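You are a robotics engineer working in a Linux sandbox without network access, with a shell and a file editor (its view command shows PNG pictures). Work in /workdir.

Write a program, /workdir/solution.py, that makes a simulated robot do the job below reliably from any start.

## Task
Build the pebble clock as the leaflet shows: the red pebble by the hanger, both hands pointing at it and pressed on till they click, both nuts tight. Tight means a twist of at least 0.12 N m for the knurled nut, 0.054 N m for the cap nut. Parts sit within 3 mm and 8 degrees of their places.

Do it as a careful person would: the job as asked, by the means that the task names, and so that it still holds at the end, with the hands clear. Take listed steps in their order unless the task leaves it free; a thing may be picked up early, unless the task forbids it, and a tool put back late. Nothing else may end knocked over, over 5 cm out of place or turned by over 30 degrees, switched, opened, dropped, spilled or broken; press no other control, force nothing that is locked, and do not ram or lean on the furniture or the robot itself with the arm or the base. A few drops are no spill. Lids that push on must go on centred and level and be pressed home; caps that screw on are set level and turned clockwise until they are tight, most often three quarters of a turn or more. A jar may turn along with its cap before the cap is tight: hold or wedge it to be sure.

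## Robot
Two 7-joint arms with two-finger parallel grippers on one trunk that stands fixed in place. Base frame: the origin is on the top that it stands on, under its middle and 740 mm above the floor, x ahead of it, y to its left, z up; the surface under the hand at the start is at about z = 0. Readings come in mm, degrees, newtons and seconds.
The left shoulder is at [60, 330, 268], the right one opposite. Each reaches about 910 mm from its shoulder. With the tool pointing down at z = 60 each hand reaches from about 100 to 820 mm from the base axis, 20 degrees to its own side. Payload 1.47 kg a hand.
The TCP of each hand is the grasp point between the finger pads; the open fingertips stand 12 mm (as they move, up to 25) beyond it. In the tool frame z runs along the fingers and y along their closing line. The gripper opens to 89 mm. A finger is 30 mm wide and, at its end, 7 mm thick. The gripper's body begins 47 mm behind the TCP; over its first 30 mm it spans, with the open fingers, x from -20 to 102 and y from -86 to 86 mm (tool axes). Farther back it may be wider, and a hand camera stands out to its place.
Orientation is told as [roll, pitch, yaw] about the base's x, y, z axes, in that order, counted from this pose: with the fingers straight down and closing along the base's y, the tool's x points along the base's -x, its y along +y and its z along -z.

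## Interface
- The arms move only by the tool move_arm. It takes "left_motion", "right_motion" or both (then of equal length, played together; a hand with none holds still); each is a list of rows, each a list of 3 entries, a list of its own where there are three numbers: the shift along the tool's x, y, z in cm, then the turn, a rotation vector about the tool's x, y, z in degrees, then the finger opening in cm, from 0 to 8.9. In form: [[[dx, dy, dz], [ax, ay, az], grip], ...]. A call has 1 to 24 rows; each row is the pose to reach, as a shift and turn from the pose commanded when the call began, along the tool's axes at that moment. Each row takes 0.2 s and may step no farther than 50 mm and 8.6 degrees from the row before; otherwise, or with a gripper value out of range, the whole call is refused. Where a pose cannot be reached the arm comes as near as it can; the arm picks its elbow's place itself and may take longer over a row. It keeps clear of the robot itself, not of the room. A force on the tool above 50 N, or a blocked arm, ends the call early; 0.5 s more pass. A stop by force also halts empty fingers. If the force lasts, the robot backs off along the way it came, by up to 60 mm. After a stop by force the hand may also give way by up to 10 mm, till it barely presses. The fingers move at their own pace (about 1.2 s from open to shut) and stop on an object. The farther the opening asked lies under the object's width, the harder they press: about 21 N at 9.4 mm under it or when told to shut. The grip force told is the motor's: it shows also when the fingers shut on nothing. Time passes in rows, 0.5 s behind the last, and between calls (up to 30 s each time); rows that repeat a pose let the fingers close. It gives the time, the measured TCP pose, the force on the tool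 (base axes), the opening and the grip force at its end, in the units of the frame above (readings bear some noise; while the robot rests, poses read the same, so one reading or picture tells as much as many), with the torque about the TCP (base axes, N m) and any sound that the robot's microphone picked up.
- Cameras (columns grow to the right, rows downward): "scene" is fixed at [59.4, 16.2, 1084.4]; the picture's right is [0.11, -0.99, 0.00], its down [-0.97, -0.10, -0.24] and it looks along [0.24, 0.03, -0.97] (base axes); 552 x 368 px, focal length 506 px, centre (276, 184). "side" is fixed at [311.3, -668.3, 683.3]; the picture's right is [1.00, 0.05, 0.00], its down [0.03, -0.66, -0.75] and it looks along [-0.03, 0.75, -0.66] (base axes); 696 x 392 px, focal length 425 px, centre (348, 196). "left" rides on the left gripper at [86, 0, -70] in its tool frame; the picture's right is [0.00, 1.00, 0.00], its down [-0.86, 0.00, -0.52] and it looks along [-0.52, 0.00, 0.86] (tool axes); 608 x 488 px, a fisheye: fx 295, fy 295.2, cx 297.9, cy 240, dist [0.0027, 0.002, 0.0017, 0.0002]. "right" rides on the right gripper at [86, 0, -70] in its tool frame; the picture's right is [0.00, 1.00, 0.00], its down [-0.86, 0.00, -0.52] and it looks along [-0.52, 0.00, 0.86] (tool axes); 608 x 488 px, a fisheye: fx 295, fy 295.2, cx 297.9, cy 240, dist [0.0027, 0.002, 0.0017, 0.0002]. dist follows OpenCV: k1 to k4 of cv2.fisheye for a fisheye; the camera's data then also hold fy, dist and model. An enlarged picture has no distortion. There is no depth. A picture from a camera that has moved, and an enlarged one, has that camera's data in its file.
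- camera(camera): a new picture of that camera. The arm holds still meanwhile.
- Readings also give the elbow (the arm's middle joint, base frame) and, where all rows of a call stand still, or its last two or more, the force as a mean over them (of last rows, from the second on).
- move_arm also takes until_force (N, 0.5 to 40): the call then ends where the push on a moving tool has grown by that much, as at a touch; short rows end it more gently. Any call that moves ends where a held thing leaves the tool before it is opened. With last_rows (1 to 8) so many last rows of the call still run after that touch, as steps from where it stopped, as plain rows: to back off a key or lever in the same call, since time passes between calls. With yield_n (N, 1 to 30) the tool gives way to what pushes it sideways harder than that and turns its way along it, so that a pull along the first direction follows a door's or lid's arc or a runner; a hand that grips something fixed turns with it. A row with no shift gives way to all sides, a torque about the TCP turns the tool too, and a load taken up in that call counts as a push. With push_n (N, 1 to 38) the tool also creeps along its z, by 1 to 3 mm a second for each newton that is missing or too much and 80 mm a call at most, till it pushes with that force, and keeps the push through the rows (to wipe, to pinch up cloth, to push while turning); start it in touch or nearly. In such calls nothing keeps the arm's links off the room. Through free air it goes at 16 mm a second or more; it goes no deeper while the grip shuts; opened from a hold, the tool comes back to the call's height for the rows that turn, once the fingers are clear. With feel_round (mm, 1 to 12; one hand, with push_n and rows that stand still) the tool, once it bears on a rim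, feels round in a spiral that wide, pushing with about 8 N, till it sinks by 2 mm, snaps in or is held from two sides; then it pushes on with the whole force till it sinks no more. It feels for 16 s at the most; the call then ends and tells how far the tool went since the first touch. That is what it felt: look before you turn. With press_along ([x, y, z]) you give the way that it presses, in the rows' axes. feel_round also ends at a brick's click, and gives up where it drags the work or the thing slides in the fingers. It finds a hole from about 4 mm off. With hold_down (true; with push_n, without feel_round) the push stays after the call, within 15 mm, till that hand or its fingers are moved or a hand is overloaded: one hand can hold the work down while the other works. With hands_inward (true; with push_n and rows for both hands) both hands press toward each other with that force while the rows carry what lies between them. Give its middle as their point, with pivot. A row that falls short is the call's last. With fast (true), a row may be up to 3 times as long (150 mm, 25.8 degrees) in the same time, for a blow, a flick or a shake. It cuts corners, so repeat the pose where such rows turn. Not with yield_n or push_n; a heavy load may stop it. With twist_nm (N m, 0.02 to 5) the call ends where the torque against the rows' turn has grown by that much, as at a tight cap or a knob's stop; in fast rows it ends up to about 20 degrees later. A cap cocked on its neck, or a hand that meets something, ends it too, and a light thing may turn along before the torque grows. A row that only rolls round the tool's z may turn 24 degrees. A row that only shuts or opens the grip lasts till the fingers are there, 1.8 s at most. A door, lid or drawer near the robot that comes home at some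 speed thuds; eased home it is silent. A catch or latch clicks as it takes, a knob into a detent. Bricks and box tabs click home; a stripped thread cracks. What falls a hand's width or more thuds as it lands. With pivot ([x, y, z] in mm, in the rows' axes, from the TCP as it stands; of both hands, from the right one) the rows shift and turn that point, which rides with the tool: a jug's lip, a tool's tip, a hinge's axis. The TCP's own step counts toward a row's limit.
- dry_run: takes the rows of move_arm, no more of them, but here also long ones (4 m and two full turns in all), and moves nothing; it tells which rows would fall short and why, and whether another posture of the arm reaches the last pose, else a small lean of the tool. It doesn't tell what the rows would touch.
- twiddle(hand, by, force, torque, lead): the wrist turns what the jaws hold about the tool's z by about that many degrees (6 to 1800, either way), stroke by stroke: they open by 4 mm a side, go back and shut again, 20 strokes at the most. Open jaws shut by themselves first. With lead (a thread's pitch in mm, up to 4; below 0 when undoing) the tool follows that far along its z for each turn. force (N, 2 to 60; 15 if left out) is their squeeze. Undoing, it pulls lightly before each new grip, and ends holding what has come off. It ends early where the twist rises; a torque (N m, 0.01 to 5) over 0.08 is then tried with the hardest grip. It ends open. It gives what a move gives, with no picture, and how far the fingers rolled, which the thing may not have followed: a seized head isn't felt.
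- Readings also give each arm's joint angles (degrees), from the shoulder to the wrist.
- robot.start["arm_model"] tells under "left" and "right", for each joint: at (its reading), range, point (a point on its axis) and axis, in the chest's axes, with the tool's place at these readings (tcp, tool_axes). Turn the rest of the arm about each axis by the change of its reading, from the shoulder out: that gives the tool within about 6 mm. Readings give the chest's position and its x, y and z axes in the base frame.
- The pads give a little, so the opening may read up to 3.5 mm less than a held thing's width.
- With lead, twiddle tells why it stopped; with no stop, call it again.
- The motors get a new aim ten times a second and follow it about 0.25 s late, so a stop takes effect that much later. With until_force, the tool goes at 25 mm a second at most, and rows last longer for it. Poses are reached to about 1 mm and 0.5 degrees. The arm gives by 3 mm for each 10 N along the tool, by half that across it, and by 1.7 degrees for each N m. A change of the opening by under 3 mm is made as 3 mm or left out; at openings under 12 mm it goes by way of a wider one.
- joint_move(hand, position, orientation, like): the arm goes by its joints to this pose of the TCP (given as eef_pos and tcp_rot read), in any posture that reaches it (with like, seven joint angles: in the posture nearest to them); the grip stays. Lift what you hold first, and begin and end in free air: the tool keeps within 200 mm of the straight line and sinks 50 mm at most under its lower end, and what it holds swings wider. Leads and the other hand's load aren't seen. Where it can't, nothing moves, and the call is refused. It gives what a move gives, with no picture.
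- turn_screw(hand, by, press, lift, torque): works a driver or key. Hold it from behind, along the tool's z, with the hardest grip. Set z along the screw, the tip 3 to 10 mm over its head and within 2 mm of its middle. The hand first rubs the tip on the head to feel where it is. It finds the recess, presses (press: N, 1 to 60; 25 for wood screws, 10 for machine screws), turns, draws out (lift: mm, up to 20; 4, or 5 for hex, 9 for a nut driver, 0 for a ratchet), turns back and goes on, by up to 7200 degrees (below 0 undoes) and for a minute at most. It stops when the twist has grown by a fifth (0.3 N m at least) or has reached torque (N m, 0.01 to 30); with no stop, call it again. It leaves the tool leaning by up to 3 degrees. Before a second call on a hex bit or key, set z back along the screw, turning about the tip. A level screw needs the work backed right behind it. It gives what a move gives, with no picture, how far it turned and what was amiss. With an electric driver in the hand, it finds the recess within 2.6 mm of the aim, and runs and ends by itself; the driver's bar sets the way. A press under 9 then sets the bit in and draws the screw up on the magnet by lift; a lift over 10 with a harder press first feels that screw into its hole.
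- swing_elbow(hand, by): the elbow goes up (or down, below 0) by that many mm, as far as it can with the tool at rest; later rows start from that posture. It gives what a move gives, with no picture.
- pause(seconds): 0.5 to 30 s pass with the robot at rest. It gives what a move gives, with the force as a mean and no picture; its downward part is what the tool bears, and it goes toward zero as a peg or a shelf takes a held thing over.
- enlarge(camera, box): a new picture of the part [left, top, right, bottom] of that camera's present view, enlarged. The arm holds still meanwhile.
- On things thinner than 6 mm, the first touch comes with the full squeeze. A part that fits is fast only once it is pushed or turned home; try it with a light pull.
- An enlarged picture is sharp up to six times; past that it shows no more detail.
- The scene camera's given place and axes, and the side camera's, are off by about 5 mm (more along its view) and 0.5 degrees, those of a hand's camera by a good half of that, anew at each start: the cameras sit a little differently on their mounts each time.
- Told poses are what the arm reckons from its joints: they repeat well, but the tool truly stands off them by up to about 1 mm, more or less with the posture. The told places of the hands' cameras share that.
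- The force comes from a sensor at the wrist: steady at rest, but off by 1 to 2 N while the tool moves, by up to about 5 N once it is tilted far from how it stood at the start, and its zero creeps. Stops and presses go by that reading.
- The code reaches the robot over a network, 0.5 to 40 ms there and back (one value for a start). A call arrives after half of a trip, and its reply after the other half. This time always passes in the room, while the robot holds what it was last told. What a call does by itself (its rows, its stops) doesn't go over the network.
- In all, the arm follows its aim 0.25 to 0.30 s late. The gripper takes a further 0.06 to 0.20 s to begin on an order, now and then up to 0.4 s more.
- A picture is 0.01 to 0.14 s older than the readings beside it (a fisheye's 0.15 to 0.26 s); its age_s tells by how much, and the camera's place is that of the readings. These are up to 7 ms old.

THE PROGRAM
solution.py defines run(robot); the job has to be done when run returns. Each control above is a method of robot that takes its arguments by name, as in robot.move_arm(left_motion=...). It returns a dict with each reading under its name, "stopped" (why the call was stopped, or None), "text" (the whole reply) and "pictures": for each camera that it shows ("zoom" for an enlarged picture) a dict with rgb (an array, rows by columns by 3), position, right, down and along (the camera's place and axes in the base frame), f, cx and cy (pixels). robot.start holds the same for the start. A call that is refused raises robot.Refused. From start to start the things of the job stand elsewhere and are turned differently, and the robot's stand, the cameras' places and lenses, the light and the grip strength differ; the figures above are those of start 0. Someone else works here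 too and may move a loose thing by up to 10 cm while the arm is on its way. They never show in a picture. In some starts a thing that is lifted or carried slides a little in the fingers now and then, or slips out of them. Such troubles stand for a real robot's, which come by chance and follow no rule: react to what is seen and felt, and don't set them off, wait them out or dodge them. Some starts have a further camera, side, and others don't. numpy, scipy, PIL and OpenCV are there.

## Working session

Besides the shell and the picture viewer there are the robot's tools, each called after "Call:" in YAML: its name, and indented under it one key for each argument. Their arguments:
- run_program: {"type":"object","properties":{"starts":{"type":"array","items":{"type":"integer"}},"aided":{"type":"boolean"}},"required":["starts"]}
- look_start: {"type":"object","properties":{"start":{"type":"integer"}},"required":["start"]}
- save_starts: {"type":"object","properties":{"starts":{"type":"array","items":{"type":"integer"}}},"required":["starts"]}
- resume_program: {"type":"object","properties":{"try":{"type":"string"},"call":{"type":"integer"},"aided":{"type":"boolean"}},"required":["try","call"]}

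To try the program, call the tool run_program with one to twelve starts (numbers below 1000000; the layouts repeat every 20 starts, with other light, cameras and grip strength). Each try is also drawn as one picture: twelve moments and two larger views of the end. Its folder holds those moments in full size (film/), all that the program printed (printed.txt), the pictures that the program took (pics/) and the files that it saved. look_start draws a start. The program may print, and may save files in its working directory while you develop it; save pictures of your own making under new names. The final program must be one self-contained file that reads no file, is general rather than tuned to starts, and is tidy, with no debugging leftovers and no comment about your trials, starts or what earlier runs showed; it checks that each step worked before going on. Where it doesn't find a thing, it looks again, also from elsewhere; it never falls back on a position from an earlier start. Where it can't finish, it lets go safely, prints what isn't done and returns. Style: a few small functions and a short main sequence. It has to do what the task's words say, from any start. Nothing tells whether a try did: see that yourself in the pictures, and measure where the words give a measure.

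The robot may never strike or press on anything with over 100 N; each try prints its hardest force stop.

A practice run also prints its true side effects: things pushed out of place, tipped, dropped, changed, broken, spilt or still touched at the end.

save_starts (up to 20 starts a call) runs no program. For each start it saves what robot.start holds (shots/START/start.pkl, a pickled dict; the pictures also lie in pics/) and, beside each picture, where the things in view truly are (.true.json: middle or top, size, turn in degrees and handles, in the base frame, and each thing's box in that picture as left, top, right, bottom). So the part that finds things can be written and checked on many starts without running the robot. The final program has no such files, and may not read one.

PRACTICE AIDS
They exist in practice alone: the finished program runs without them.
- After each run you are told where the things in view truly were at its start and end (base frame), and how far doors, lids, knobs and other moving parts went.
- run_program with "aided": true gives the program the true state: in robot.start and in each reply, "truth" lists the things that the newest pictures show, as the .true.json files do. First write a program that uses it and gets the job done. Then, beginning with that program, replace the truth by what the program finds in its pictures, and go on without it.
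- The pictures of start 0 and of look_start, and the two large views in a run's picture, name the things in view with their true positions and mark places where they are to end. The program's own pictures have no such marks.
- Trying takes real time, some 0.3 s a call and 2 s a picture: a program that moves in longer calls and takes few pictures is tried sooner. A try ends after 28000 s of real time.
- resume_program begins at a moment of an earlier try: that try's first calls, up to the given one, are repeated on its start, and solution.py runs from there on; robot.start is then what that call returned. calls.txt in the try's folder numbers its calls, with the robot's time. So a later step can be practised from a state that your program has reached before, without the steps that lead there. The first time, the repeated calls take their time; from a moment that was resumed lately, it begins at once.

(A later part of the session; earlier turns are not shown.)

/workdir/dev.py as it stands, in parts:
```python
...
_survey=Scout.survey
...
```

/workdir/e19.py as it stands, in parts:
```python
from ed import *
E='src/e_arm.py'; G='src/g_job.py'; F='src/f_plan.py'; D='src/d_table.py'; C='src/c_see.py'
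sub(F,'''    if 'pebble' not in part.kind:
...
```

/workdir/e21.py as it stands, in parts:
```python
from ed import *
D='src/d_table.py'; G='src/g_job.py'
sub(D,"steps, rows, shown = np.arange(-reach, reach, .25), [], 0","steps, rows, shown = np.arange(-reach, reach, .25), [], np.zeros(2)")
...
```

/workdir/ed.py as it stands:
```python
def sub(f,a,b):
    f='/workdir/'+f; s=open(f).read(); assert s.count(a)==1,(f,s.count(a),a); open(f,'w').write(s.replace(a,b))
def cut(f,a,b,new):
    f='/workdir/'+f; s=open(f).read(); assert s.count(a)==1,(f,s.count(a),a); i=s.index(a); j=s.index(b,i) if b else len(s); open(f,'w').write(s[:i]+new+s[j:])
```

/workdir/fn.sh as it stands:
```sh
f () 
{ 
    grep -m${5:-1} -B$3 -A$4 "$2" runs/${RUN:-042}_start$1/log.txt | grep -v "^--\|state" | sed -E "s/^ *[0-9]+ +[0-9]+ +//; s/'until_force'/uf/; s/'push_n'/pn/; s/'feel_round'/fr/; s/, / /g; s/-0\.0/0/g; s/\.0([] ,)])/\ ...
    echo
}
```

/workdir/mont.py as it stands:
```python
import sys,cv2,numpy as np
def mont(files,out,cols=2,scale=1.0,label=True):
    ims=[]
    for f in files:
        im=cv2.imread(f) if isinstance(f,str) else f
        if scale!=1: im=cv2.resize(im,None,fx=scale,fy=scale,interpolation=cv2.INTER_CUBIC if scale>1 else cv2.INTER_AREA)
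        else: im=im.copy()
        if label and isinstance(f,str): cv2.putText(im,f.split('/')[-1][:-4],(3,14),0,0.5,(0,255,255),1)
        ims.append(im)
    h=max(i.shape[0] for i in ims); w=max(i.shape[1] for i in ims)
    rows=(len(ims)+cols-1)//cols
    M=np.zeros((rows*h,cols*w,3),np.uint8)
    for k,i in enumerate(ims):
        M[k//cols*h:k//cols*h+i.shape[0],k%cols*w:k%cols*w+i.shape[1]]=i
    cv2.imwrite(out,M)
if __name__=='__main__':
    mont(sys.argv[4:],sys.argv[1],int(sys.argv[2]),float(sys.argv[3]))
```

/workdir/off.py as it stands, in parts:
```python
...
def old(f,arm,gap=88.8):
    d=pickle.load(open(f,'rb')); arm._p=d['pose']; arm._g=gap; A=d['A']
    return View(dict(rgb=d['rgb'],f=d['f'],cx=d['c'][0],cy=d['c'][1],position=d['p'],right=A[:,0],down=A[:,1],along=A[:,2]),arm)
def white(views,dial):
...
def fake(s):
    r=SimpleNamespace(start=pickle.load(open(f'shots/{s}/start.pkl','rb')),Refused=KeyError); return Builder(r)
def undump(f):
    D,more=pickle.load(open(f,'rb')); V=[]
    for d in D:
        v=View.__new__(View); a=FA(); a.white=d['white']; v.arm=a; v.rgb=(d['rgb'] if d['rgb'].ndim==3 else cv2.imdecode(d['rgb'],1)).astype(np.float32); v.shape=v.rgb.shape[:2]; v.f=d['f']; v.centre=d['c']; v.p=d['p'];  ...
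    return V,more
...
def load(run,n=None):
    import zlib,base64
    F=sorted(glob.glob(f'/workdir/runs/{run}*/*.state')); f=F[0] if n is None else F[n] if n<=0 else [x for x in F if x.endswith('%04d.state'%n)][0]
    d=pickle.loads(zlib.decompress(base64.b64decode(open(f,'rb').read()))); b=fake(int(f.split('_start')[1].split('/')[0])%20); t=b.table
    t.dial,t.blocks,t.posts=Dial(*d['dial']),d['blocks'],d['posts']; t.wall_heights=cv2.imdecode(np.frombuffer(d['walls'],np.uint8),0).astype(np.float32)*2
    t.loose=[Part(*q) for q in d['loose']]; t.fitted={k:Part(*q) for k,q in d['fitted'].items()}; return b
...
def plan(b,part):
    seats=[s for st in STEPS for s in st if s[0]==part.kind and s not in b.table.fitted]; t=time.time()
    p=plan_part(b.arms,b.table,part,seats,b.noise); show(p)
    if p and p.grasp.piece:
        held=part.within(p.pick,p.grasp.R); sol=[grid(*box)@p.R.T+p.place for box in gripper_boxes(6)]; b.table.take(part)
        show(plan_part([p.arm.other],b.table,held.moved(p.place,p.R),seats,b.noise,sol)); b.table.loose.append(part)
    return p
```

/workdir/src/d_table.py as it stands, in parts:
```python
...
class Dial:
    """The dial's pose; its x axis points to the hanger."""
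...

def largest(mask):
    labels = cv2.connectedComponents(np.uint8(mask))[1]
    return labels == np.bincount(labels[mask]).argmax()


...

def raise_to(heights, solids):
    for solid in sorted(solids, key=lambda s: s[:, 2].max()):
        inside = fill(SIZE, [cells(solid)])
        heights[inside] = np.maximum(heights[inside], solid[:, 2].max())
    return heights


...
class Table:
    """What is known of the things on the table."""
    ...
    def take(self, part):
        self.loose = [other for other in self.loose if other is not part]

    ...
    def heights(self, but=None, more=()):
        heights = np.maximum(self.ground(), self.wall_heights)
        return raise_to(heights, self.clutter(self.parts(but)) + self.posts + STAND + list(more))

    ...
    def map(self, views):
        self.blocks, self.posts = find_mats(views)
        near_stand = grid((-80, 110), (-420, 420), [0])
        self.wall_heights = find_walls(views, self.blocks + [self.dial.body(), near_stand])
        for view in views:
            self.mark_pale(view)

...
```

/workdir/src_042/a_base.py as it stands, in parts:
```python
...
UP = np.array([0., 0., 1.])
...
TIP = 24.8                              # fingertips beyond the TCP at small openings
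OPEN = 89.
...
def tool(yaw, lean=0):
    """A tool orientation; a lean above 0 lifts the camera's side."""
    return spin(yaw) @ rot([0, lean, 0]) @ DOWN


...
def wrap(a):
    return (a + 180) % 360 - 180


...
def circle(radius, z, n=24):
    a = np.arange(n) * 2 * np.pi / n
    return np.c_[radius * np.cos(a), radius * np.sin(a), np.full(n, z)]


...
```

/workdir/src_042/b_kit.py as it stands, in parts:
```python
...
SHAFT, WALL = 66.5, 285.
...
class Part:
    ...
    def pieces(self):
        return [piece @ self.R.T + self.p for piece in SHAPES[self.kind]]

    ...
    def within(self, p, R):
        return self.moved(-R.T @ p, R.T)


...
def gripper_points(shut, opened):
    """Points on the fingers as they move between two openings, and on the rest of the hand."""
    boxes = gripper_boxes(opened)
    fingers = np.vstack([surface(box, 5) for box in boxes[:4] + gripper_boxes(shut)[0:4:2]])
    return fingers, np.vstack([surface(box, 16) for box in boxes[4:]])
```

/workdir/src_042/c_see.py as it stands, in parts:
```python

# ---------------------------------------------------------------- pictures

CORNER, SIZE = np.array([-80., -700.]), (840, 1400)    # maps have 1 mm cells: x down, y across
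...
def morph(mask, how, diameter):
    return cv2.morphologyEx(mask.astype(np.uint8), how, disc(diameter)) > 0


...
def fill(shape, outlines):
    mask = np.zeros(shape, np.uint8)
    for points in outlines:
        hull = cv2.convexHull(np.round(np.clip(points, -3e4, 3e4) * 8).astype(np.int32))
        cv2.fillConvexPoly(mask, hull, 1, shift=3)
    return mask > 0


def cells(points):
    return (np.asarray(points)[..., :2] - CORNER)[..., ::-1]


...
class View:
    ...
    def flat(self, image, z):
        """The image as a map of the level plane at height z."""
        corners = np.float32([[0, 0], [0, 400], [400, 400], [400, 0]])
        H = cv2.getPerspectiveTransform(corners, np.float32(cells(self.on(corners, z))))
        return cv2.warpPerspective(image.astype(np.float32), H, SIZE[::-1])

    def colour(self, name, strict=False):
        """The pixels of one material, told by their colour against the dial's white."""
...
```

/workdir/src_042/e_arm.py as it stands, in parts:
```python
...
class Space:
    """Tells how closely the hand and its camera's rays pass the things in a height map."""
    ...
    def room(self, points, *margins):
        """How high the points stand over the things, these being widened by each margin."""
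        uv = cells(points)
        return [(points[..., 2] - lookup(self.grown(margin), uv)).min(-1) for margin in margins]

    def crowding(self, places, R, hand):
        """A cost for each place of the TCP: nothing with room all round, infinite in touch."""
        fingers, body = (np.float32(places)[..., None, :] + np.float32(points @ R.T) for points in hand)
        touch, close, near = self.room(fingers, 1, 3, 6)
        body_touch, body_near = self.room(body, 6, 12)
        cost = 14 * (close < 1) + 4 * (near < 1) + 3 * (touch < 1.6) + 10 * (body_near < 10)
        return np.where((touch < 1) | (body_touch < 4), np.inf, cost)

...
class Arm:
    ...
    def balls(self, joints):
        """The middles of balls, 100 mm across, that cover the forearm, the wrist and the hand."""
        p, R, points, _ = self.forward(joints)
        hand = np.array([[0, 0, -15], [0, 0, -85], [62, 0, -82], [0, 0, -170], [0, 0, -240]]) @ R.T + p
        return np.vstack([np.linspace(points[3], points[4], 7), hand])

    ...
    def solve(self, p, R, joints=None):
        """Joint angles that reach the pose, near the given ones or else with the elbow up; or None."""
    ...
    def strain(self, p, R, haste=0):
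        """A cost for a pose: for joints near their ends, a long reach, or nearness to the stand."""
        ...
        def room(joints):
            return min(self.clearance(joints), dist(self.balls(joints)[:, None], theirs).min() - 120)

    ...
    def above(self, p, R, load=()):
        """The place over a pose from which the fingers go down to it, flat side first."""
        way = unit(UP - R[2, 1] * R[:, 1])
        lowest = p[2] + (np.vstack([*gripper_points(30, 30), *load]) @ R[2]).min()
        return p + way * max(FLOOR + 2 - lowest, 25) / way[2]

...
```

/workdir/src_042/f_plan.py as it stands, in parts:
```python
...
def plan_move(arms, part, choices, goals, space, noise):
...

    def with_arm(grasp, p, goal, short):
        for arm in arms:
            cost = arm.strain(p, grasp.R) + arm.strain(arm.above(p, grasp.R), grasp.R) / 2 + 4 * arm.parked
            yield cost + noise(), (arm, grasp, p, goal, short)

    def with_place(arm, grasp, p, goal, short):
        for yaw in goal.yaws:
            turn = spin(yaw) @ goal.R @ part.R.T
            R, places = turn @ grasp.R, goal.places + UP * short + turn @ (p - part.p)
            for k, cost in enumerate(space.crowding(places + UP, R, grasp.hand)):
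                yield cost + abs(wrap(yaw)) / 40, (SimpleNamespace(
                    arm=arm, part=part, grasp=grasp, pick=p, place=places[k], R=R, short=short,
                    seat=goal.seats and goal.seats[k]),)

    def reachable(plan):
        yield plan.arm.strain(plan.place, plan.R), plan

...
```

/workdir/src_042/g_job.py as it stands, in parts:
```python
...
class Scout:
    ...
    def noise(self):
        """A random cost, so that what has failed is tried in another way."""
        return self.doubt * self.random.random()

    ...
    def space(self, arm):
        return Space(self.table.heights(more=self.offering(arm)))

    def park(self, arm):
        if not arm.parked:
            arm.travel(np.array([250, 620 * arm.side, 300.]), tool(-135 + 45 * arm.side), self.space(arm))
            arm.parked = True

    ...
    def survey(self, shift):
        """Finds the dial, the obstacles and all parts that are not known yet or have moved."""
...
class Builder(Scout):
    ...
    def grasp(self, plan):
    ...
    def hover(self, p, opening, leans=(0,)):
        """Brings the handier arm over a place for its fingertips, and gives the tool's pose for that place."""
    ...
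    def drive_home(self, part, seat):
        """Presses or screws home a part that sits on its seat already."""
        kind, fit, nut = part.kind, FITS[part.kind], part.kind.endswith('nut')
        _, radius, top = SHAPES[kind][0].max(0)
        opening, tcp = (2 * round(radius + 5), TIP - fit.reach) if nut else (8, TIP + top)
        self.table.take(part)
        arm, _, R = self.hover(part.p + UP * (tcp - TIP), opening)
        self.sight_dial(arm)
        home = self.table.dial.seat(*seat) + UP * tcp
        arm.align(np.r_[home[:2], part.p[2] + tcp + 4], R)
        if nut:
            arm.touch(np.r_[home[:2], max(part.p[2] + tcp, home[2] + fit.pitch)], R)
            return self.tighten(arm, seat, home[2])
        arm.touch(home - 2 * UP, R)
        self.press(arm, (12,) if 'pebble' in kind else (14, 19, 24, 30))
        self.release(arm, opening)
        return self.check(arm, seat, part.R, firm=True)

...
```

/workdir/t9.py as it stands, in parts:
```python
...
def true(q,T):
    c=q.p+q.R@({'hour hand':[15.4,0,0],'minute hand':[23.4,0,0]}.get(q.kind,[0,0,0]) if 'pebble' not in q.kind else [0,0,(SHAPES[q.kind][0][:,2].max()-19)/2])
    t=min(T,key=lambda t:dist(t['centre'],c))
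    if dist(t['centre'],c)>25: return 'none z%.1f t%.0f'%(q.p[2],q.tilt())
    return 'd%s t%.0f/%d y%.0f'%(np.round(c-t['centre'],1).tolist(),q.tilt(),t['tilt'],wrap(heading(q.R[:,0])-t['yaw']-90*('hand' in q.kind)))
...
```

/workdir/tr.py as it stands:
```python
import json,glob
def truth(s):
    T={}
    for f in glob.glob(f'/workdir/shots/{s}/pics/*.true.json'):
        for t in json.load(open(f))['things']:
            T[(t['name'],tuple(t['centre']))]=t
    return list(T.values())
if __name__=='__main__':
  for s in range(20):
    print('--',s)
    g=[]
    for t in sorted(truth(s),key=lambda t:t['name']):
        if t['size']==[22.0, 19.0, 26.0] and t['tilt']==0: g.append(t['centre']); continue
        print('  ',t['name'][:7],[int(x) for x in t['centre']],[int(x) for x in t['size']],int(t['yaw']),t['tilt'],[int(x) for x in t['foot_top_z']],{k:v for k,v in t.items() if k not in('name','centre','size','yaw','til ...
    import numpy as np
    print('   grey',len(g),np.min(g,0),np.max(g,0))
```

```bash
cd /workdir && . ./fn.sh; RUN=042 W=220 f 2 'slipped' 9 2 2;  RUN=042 W=220 f 13 'slipped' 9 2 2; RUN=042 W=220 f 1 'slipped' 9 2 2
```

```text
dial [221.5 35.9 0] 8.1 ('true' [222.6 36] 8)
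inspect #423 grey p [275.1 77.8 43] t0 h41 n 60 sc 0.93 fill 0.99 OK ('d' [0.2 0.1 0.2] [0 0 1]) | true d[-0.8 -0.1 0.3] t0 y42.0
FITTED grey p [275.2 77.9 43.2] t0 h42 6
PLAN grey p [271.2 253.7 29.3] t0 h128 r yaw -185 lean 0 roll 0 off 0 depth 7.2 w 21.4 hold 5 -> [-34 -59] [196 -26 61] yaw -185 tip 0 t0 short 0 cost [22] 3.2s
route r [250 -620 300] [271 255 99] [[265 -530 300] [281 126 215]]
inspect #430 grey p [271.2 253.7 29.3] t0 h128 n 71 sc 0.82 fill 1.00 OK ('d' [-1 -0.5 0] [0 0 -1]) | true d[-1.8 -0.9 0.4] t0 y128.0
#435 r 3 {uf: 4} [270.4 254.2 46.9] [0 0 175] F [-0.5 -0.7 0.2] g31.7/0 
#436 r 1 {} [270.3 254.2 46.8] [0 0 175] F [-0.5 -0.6 0.3] g20.9/22 
Looking again: the part slipped out of the fingers
#437 r 1 {} [270.4 254.3 79] [0 0 175] F [-0.8 -1 -0.2] g11.5/0 
route r [271 254 105] [250 -620 300] [[281 126 215] [265 -530 300]]
#601 l 1 {} [182 89.2 63] [0 -34 -135] F [-0.6 0.9 0.4] g31.1/0 
dial [222 35.3 0] 7.9 ('true' [222.6 36] 8)
inspect #604 grey p [180.2 88.9 43] t0 h99 n 53 sc 0.81 fill 1.00 OK ('d' [0.9 -0.1 -0.2] [-2 0 -3]) | true d[0.1 -0.4 -0.1] t0 y100.0
FITTED grey p [181 88.8 42.8] t2 h96 10
PLAN grey p [215.8 310.3 29.1] t0 h-156 l yaw -213 lean -28 roll 0 off 10.7 depth 5.4 w 21.9 hold 2 -> [34 -59] [265 -18 65] yaw 57 tip 28 t0 short 0 cost [38.2] 3.8s
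inspect #607 grey p [215.8 310.3 29.1] t0 h-156 n 70 sc 0.82 fill 0.99 OK ('d' [0.4 -0.3 0.2] [0 0 1]) | true d[0.1 -1 0.5] t0 y-156.0
#612 l 3 {uf: 4} [215.5 310.6 51.7] [0 -28 146] F [-0.4 0.1 -0.2] g31.1/0 
#613 l 1 {} [215.5 310.7 52] [0 -28 146] F [-0.4 0.6 0.8] g21.6/23 
Looking again: the part slipped out of the fingers
#614 l 1 {} [215.9 310.6 71.2] [0 -28 146] F [-0.5 0.2 -0.3] g12.1/0 
strays 3 loose 5 fitted 10

dial [279.6 48.6 0] 2.8 ('true' [279.5 49.2] 3)
inspect #617 grey p [316.4 -8.6 43] t0 h123 n 72 sc 0.93 fill 0.99 OK ('d' [-0.1 0 0.1] [0 0 0]) | true d[-0.7 -0.6 0.2] t0 y123.0
FITTED grey p [316.3 -8.6 43.1] t0 h123 13
PLAN hour h [114.9 -114.9 5] t0 h-116 l yaw -138 lean -10 roll 0 off 9 depth 2 w 14.9 hold 2 -> [0 0] [284 47 72] yaw -20 tip 10 t0 short 0 cost [37.1] 2.9s
inspect #621 hour h [114.9 -114.9 5] t0 h-116 n 102 sc 0.79 fill 0.95 OK ('d' [-0.6 -0.6 -0.1] [0 0 0]) | true d[-0.5 -0.2 -0.2] t0 y154.0
#626 l 3 {uf: 4} [110.7 -118.5 28.3] [0 -10 -138] F [-0.1 0.7 0.3] g24.3/0 [z5 t0 y154]
#627 l 1 {} [110.9 -118.7 29.3] [0 -10 -138] F [-0.4 0.6 0.8] g14.1/23 [z5 t0 y154]
#628 l 3 {uf: 6} [110.6 -118.2 102.3] [0 -10 -138] F [-0.3 0.6 0] g14.1/23 [z77 t0 y154]
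Looking again: the part slipped out of the fingers
route l [139 -102 120] [116 123 330] [[182 -12 120] [164 157 330]]
strays 3 loose 2 fitted 13

strays 6 loose 12 fitted 2
locate dark [222 -116 17] 3 r [('bla' 0 0.22) ('gre' 0 0.2) ('hou' 0.79 0.55)] -> hour h [218.6 -125.4 12.7] t0 h64 | true d[-0.6 -0.6 -0.3] t0 y-26 11s
route r [249 -68 88] [493 -192 80] [[264 -116 88] [447 -209 80]]
locate dark [445 -220 9] 3 r [('bla' 0.86 0.59) ('gre' 0.6 0.35) ('hou' 0 0.27)] -> black  [446.5 -220 9.1] t176 h7 | true d[-0.9 -1.1 0] t175 y-141 10s
PLAN black  [446.5 -220 9.1] t176 h7 r yaw -83 lean 38 roll 4 off -20.9 depth -9.8 w 6 hold 3 -> None [307 98 175] yaw -240 tip 89 t53 short 0 cost [inf 61 60.8] 5.8s
inspect #555 black  [446.5 -220 9.1] t176 h7 n 52 sc 0.92 fill 0.89 OK ('d' [0.2 0.3 0] [0 0 1]) | true d[-0.6 -0.8 0] t175 y-141.0
#557 r 3 {uf: 4} [445 -225.3 49.2] [6 38 -79] F [-0.7 -0.2 0] g14.5/0 
#558 r 1 {} [444.4 -224.7 49.2] [6 38 -79] F [-0.8 -0.1 -0.1] g6.1/27 
Looking again: the part slipped out of the fingers
strays 3 loose 13 fitted 2
route r [439 -168 81] [486 -250 80] [[407 -191 81] [442 -252 80]]
```

```bash
cd /workdir && cat > t32.py <<'E'
from off import *
b=load('042_start10',580); t=b.table
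part=[p for p in t.loose if p.kind=='hour hand'][0]
p=plan(b,part); arm=p.arm; held=part.within(p.pick,p.grasp.R)
t.take(part); sp=Space(t.heights())
ab=arm.above(p.place,p.R,held.pieces()); print(ab, arm.solve(ab,p.R), arm.strain(ab,p.R), sp.crowding(ab,p.R,p.grasp.hand), sp.crowding(p.place+UP,p.R,p.grasp.hand))
pts=np.vstack(p.grasp.hand)@p.R.T+ab; print(pts.max(0),sp.room(pts,6,18))
h=t.heights(); im=cv2.applyColorMap(np.uint8(np.clip(h,0,255)),cv2.COLORMAP_JET)
for u,v in cells(pts): cv2.circle(im,(int(u),int(v)),1,(255,255,255))
cv2.imwrite('/tmp/m.png',cv2.resize(im[::-1,::-1],None,fx=.7,fy=.7))
E
python3 t32.py
```

```text
   hour h [ 206. -157.    8.] t90 r yaw -85 lean -20 off 13.9 dep -2.6 hold -2.6 rest [ 534. -247.   31.] t50 [inf, 61.7] 
[ 570.75987029 -299.17060997  107.13826822] [ -8.69409029  37.58244172  -0.43034762  87.30907978  27.56101043
  86.05548706 -54.18680469] 0.0 inf 0.0
[ 741.67025352 -257.09286282  361.58367053] [np.float64(-135.22431797383035), np.float64(-157.52858646747785)]
```

View /tmp/m.png

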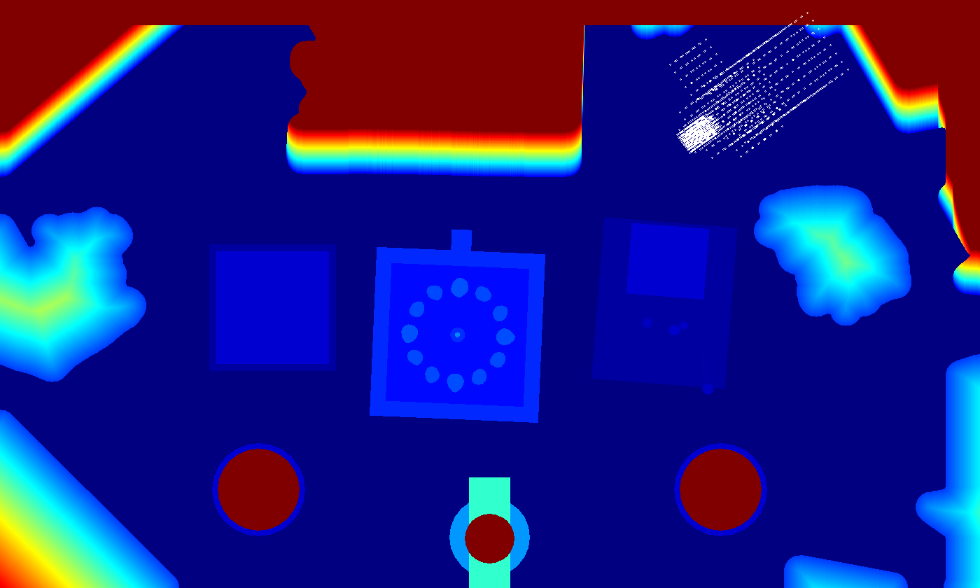

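```bash
cd /workdir && . ./fn.sh; RUN=042 W=220 f 5 'met something' 8 3 1; ls runs/042_start5/ | grep -v "state\|pk$" | tail -20; ls runs/042_start5/film
```

```text
strays 6 loose 2 fitted 13
locate dark [343 500 9] 5 l [('bla' 0 0.05) ('gre' 0 0.04) ('hou' 0 0.08)] -> None  25s
locate dark [334 54 43] 3 l [('bla' 0 0.38) ('gre' 0 0.38) ('hou' 0.78 0.8)] -> hour h [311.4 53.1 48.1] t0 h4 | true d[-0.2 -0.7 0.1] t4 y-86 11s
Looking again: a part is out of reach
strays 7 loose 2 fitted 13
q #1251 joint_move l [-58 4 -4 131 -15 62 -35] [195 688 118]
#1251 l 0 {'like': [-62.97227734032189 5.304674593137839 0.34379141037265337 129.60357642071853 -15.393372141963475 60.9872930102048 -33.23840964711217]} [195.3 688.2 117.7] [0 -20 -162] F [0.5 0.1 1] g88.7/0 [z48 t4 y-8
Looking again: the left arm met something
strays 4 loose 2 fitted 13
#1280 l 3 {} [250.2 620.1 320.2] [0 0 -90] F [0.7 0.1 1.1] g88.7/0 [z48 t4 y-86] 
#1282 l 7 {} [368.2 85.7 150.5] [0 0 110] F [0.4 -0.1 1.2] g88.7/0 [z48 t4 y-86] 

1382_loc.jpg
1409_survey.jpg
1427_loc.jpg
1436_loc.jpg
1462_survey.jpg
1483_loc.jpg
1493_loc.jpg
1519_survey.jpg
1538_loc.jpg
1548_loc.jpg
1574_survey.jpg
1593_loc.jpg
1602_loc.jpg
calls.txt
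film
film.png
log.txt
pics
printed.txt
solution.py
00_0s.png
01_58s.png
02_125s.png
03_202s.png
04_316s.png
05_549s.png
06_866s.png
07_1068s.png
08_1316s.png
09_1618s.png
10_2097s.png
11_2499s.png
```

View /workdir/shots/5/pics/000_scene.png

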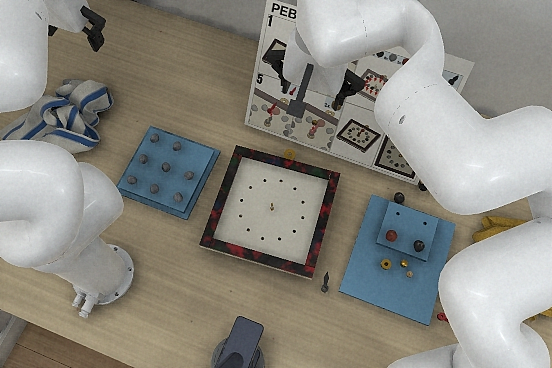

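```bash
cd /workdir && grep -A0 "#1251 l" runs/042_start5/log.txt | cut -c200-; sed -n 1248,1253p runs/042_start5/calls.txt | cut -c1-300; cat runs/042_start5/printed.txt | tail -12 | cut -c1-400; cat > t33.py <<'E'
from off import *
b=load('042_start5',-1); t=b.table
h=t.heights(); im=cv2.applyColorMap(np.uint8(np.clip(h,0,255)),cv2.COLORMAP_JET)
pts=np.vstack(gripper_points(OPEN,OPEN))@tool(-162,-20).T+[195,688,118]
for u,v in cells(pts): cv2.circle(im,(int(u),int(v)),1,(255,255,255))
a=cv2.resize(im[::-1,::-1],None,fx=.6,fy=.6)
F=sorted(glob.glob('runs/042_start5/*_survey.jpg')); s=cv2.imread(F[0]); s=cv2.resize(s[:,608*2:608*4],(840,420))
cv2.imwrite('/tmp/m.png',np.vstack([a,s]))
E
python3 t33.py; ls shots/5/pics; python3 -c "
import json
for t in json.load(open('/workdir/shots/5/pics/000_scene.true.json')): print(t if 'pebble' not in str(t) else '',end='')" | cut -c1-1500
```

```text
0, -20.0, -162.0] F [0.5, 0.1, 1.0] g88.7/0 [z48.0 t4 y-86.0]  stopped (left hand): the force on the tool passed its limit at 50 N (t
1248 1968.7 s joint_move
1249 1969.8 s pause
1250 1969.8 s enlarge
1251 1971.6 s joint_move
1252 1974.8 s joint_move
1253 1975.9 s pause
a part is out of reach x19
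the left arm met something x1
Not done: hour hand, minute hand, cap nut x1
1926  2499 end

000_left.json
000_left.png
000_left.true.json
000_right.json
000_right.png
000_right.true.json
000_scene.json
000_scene.png
000_scene.true.json
000_side.json
000_side.png
000_side.true.json
time_sthings
```

View /tmp/m.png

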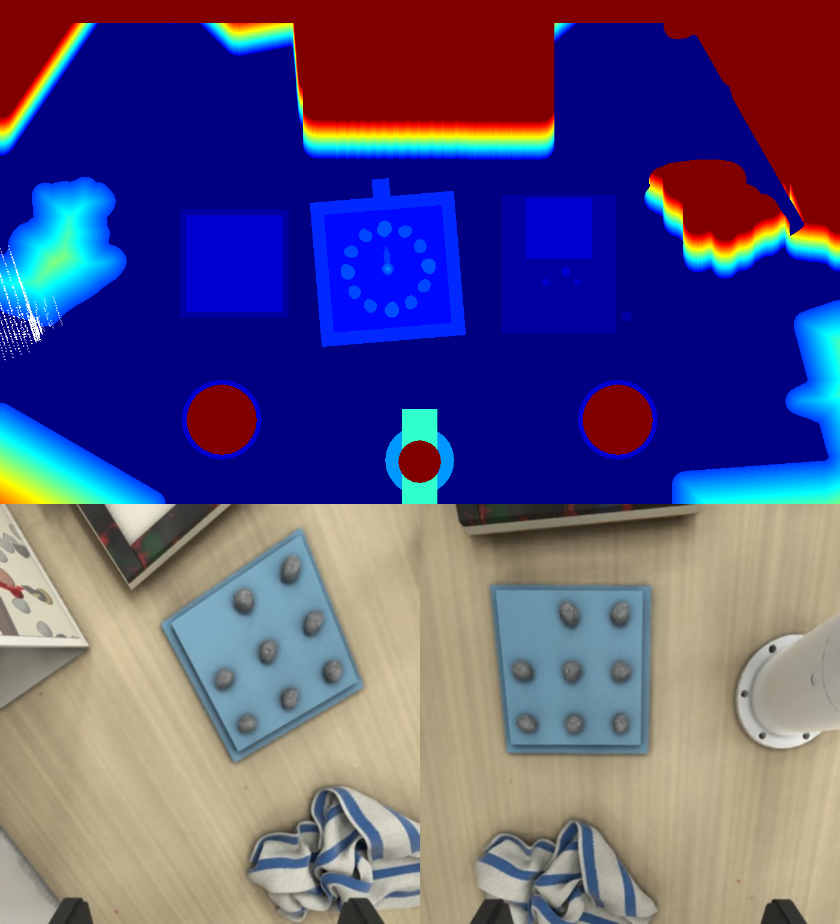

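```bash
cd /workdir && python3 -c "
import cv2,glob,numpy as np
F=['shots/5/pics/000_side.png','runs/042_start5/film/10_2097s.png']+sorted(glob.glob('shots/*/pics/000_side.png'))[:4]
print(F)
I=[cv2.resize(cv2.imread(f),(696,392)) for f in F]
cv2.imwrite('/tmp/m.png',np.vstack([np.hstack(I[:2]),np.hstack(I[2:4]),np.hstack(I[4:6])]))"
```

```text
['shots/5/pics/000_side.png', 'runs/042_start5/film/10_2097s.png', 'shots/0/pics/000_side.png', 'shots/1/pics/000_side.png', 'shots/10/pics/000_side.png', 'shots/11/pics/000_side.png']
```

View /tmp/m.png

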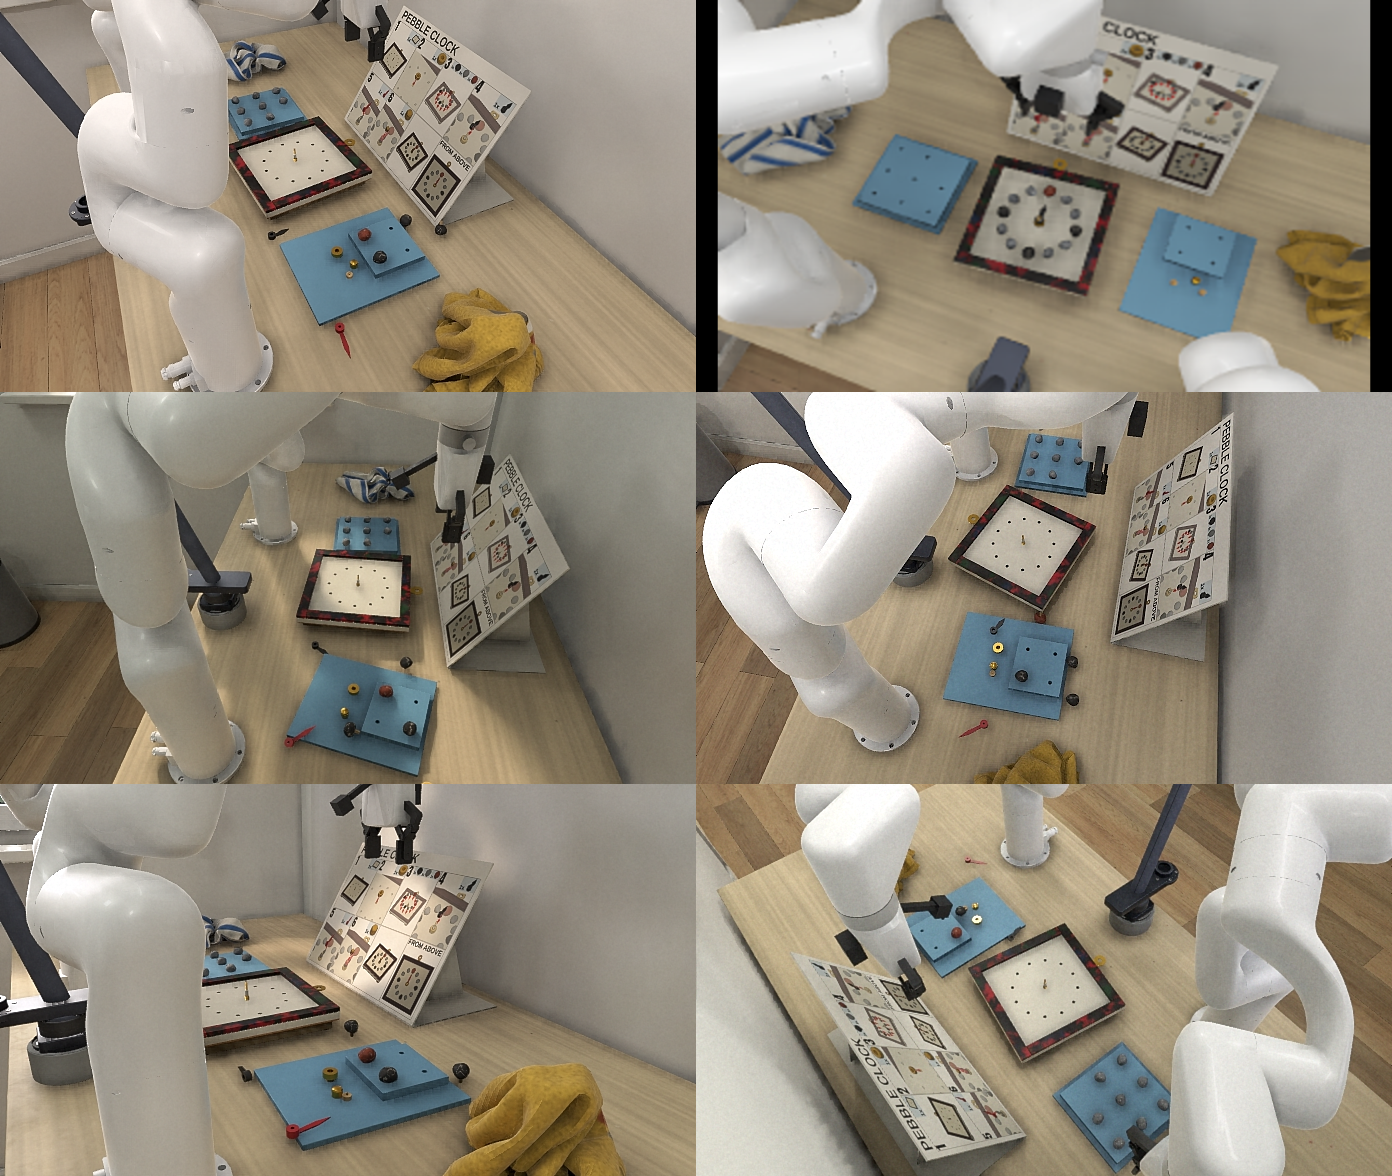

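```bash
cd /workdir && cat > t34.py <<'E'
from off import *
import json
ims=[]
for s in (0,5,10,3,7,12):
    st=pickle.load(open(f'shots/{s}/start.pkl','rb'))
    if 'side' not in st['pictures']: continue
    c=st['pictures']['side']; A=np.array([c['right'],c['down'],c['along']]).T
    G=np.stack(np.meshgrid(np.arange(800,-200,-2.),np.arange(1200,300,-2.),[0],indexing='ij'),-1)[:,:,0]
    d=(G-c['position'])@A; uv=d[...,:2]/d[...,2:]*c['f']+[c['cx'],c['cy']]
    im=cv2.remap(c['rgb'][:,:,::-1],np.float32(uv),None,cv2.INTER_LINEAR)
    for y in (700,800,900,1000): cv2.line(im,((1200-y)//2,0),((1200-y)//2,500),(0,0,255))
    cv2.putText(im,str(s),(5,20),0,.7,(0,255,0),2); ims.append(im)
print(len(ims))
while len(ims)<6: ims.append(ims[0]*0)
cv2.imwrite('/tmp/m.png',np.vstack([np.hstack(ims[:3]),np.hstack(ims[3:])]))
b=fake(5); a=b.arms[0]
print(a.balls(np.array([-58,4,-4,131,-15,62,-35.])).round())
for a in b.arms: print(a.balls(a.solve(np.array([250, 620 * a.side, 300.]), tool(-135 + 45 * a.side))).round()[:,1])
E
python3 t34.py
```

```text
6
[[ 95. 393. 557.]
 [119. 437. 525.]
 [142. 481. 494.]
 [165. 525. 463.]
 [188. 569. 432.]
 [211. 612. 400.]
 [234. 656. 369.]
 [199. 685. 130.]
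 [222. 694. 195.]
 [276. 712. 170.]
 [250. 705. 274.]
 [274. 714. 340.]]
[263. 312. 361. 410. 459. 507. 556. 620. 620. 682. 620. 620.]
[-263. -312. -361. -410. -459. -508. -556. -620. -620. -620. -620. -620.]
```

View /tmp/m.png

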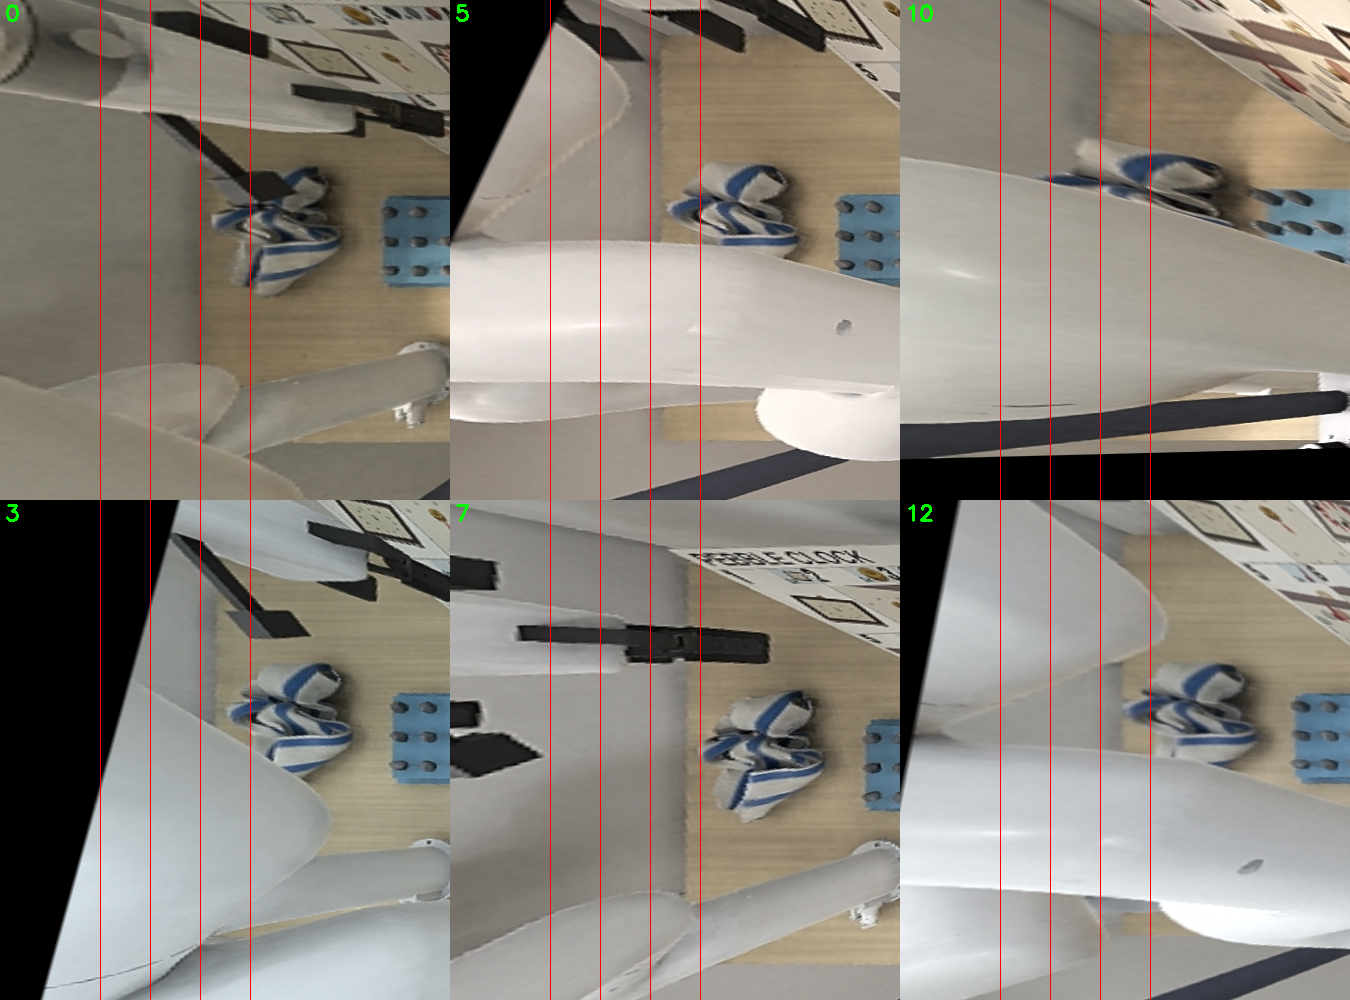

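```bash
cd /workdir && python3 - <<'E'
from ed import *
cut('src/d_table.py','def largest(mask):','def raise_to','''def largest(mask, within=np.s_[:]):
    labels = cv2.connectedComponents(np.uint8(mask))[1]
    return labels == np.bincount(labels[within][mask[within]], minlength=1).argmax()


def find_walls(views, known):
    """Safe heights for unseen places and large unknown things; the one ahead is the leaflet, leaning back."""
    bare = np.max([v.flat(morph(v.colour('wood'), cv2.MORPH_OPEN, 7), 0) for v in views], 0) > .5
    bare = morph(bare, cv2.MORPH_OPEN, 7) | fill(SIZE, [cells(s) for s in known])
    walls = morph(morph(~largest(bare), cv2.MORPH_CLOSE, 9), cv2.MORPH_OPEN, 45)
    back = np.flatnonzero((~walls).sum(1) > 150)[-1] - 10
    leaflet = largest(walls & (np.arange(SIZE[0]) < back - 30)[:, None], np.s_[:, 450:-450])
    leaflet = leaflet.cumsum(0).cumsum(0) if False else leaflet
    depth = np.maximum.accumulate(leaflet).cumsum(0)
    heights = np.where(depth, 25 + 3.5 * depth, 45 + cv2.distanceTransform(np.uint8(walls), cv2.DIST_L2, 3))
    heights = np.float32(np.minimum(heights, WALL) * walls)
    heights[back:] = heights[:, :10] = heights[:, -10:] = 900       # the room's walls
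    return heights


''')
sub('src/d_table.py',"    leaflet = leaflet.cumsum(0).cumsum(0) if False else leaflet\n","")
sub('src/g_job.py',"[250, 620 * arm.side, 300.]","[260, 560 * arm.side, 300.]")
sub('src/f_plan.py',"""    def with_arm(grasp, p, goal, short):
        for arm in arms:
            cost = arm.strain(p, grasp.R) + arm.strain(arm.above(p, grasp.R), grasp.R) / 2 + 4 * arm.parked
            yield cost + noise(), (arm, grasp, p, goal, short)
""","""    def access(arm, p, R, grasp):
        over = arm.above(p, R)
        return arm.strain(p, R) + arm.strain(over, R) / 2 + space.crowding(over, R, grasp.hand)

    def with_arm(grasp, p, goal, short):
        for arm in arms:
            yield access(arm, p, grasp.R, grasp) + 4 * arm.parked + noise(), (arm, grasp, p, goal, short)
""")
sub('src/f_plan.py',"yield cost + abs(wrap(yaw)) / 40, (","yield cost + abs(wrap(yaw)) / 40 + noise(), (")
sub('src/f_plan.py',"yield plan.arm.strain(plan.place, plan.R), plan","yield access(plan.arm, plan.place, plan.R, plan.grasp), plan")
sub('src/g_job.py',"""if nut else (8, TIP + top)
        self.table.take(part)
        arm, _, R = self.hover(part.p + UP * (tcp - TIP), opening)""","""if nut else (9.5, TIP + top)
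        self.table.take(part)
        arm, _, R = self.hover(np.r_[part.p[:2], SHAFT + 2], opening)""")
E
ls runs/*/*survey.pk | awk -F/ '{print $2}' | uniq -c | tr '\n' ' '; python3 -c "
import pickle
for s in range(20):
    d=pickle.load(open(f'/workdir/shots/{s}/start.pkl','rb')); print(s,d['left_eef_pos'],d['left_tcp_rot'],d['right_eef_pos'])"
```

```text
      1 023_start0       1 023_start12       1 023_start2       1 023_start7       1 024_start0       1 024_start12       1 024_start14       1 024_start18       2 024_start3       2 024_start7      14 025_start12      14 025_start3 0 [364.2, 526.9, 366.9] [0.0, -0.1, 0.2] [462.6, -9.0, 264.9]
1 [186.4, 710.2, 278.3] [0.1, 0.0, 0.0] [385.9, 65.8, 340.1]
2 [357.0, 532.1, 332.3] [0.0, 0.0, 0.0] [462.0, 21.9, 352.0]
3 [336.7, 459.6, 366.0] [0.0, 0.0, 0.0] [462.6, -1.8, 264.4]
4 [438.7, 494.7, 292.1] [0.0, 0.0, 0.0] [390.3, 34.8, 360.2]
5 [412.7, 490.0, 285.3] [0.0, 0.0, -0.1] [461.5, 35.3, 276.8]
6 [338.5, 316.0, 362.2] [0.0, -0.1, 0.1] [462.5, 8.5, 268.1]
7 [389.8, 453.2, 288.9] [0.0, 0.0, -0.1] [462.3, 10.2, 343.4]
8 [336.3, 317.8, 354.3] [0.0, 0.0, 0.0] [462.8, 12.8, 364.2]
9 [457.6, 448.2, 295.5] [0.0, 0.0, 0.0] [462.5, 16.1, 352.2]
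10 [334.4, 459.6, 365.9] [-0.1, 0.0, -0.1] [539.0, 7.5, 272.7]
11 [428.6, 475.5, 257.0] [0.0, 0.1, -0.1] [530.2, -10.8, 286.4]
12 [347.5, 307.0, 352.2] [0.0, -0.1, 0.1] [549.0, -17.8, 271.1]
13 [189.4, 709.0, 264.3] [0.0, 0.0, -0.3] [461.2, 38.5, 270.8]
14 [371.0, 384.0, 303.3] [0.0, 0.0, 0.0] [462.4, -21.1, 285.4]
15 [400.1, 500.4, 299.9] [0.0, 0.0, 0.0] [462.4, 17.1, 330.2]
16 [434.8, 399.2, 268.1] [0.0, -0.1, -0.1] [462.1, 16.6, 365.0]
17 [386.3, 520.5, 351.0] [0.1, 0.0, 0.0] [387.5, 56.9, 331.2]
18 [395.8, 381.1, 310.1] [0.0, 0.0, 0.0] [387.3, -55.6, 323.9]
19 [347.0, 538.9, 362.9] [0.0, 0.0, 0.0] [462.0, 24.8, 322.5]
```

```bash
cd /workdir && cat > t35.py <<'E'
from off import *
ims=[]
for r in ('023_start0','023_start12','023_start2','023_start7','024_start14','024_start18','024_start3','025_start12','025_start3'):
    f=sorted(glob.glob(f'runs/{r}/*survey.pk'))[-1]; V,m=undump(f); t=Table(); t.dial=Dial(*m['table']['dial']); t.map(V)
    h=t.heights(); im=cv2.applyColorMap(np.uint8(np.clip(h,0,255)),cv2.COLORMAP_JET)
    ims.append(cv2.resize(im[::-1,::-1],None,fx=1/3,fy=1/3))
cv2.imwrite('/tmp/m.png',np.vstack([np.hstack(ims[k:k+3]) for k in (0,3,6)]))
E
python3 t35.py; python3 t32.py | head -2
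```

```text
   hour h [ 206. -157.    8.] t90 r yaw -85 lean -20 off 13.9 dep -2.6 hold -2.6 rest [ 528. -246.   31.] t50 [inf, 62.0] 
[ 550.34461581 -305.89864321  107.13826822] [-11.30694632  28.38737016  -0.51321706 102.8840425   34.34052241
```

```bash
cd /workdir && python3 t32.py; python3 t35.py
```

```text
   hour h [ 206. -157.    8.] t90 r yaw -85 lean -20 off 13.9 dep -2.6 hold -2.6 rest [ 528. -246.   31.] t50 [inf, 62.0] 
[ 550.34461581 -305.89864321  107.13826822] [-11.30694632  28.38737016  -0.51321706 102.8840425   34.34052241
  75.69758862 -49.08611026] 0.0 0.0 0.0
[ 676.2884872  -274.07194526  361.58367053] [np.float64(77.85196709073253), np.float64(77.85196709073253)]
```

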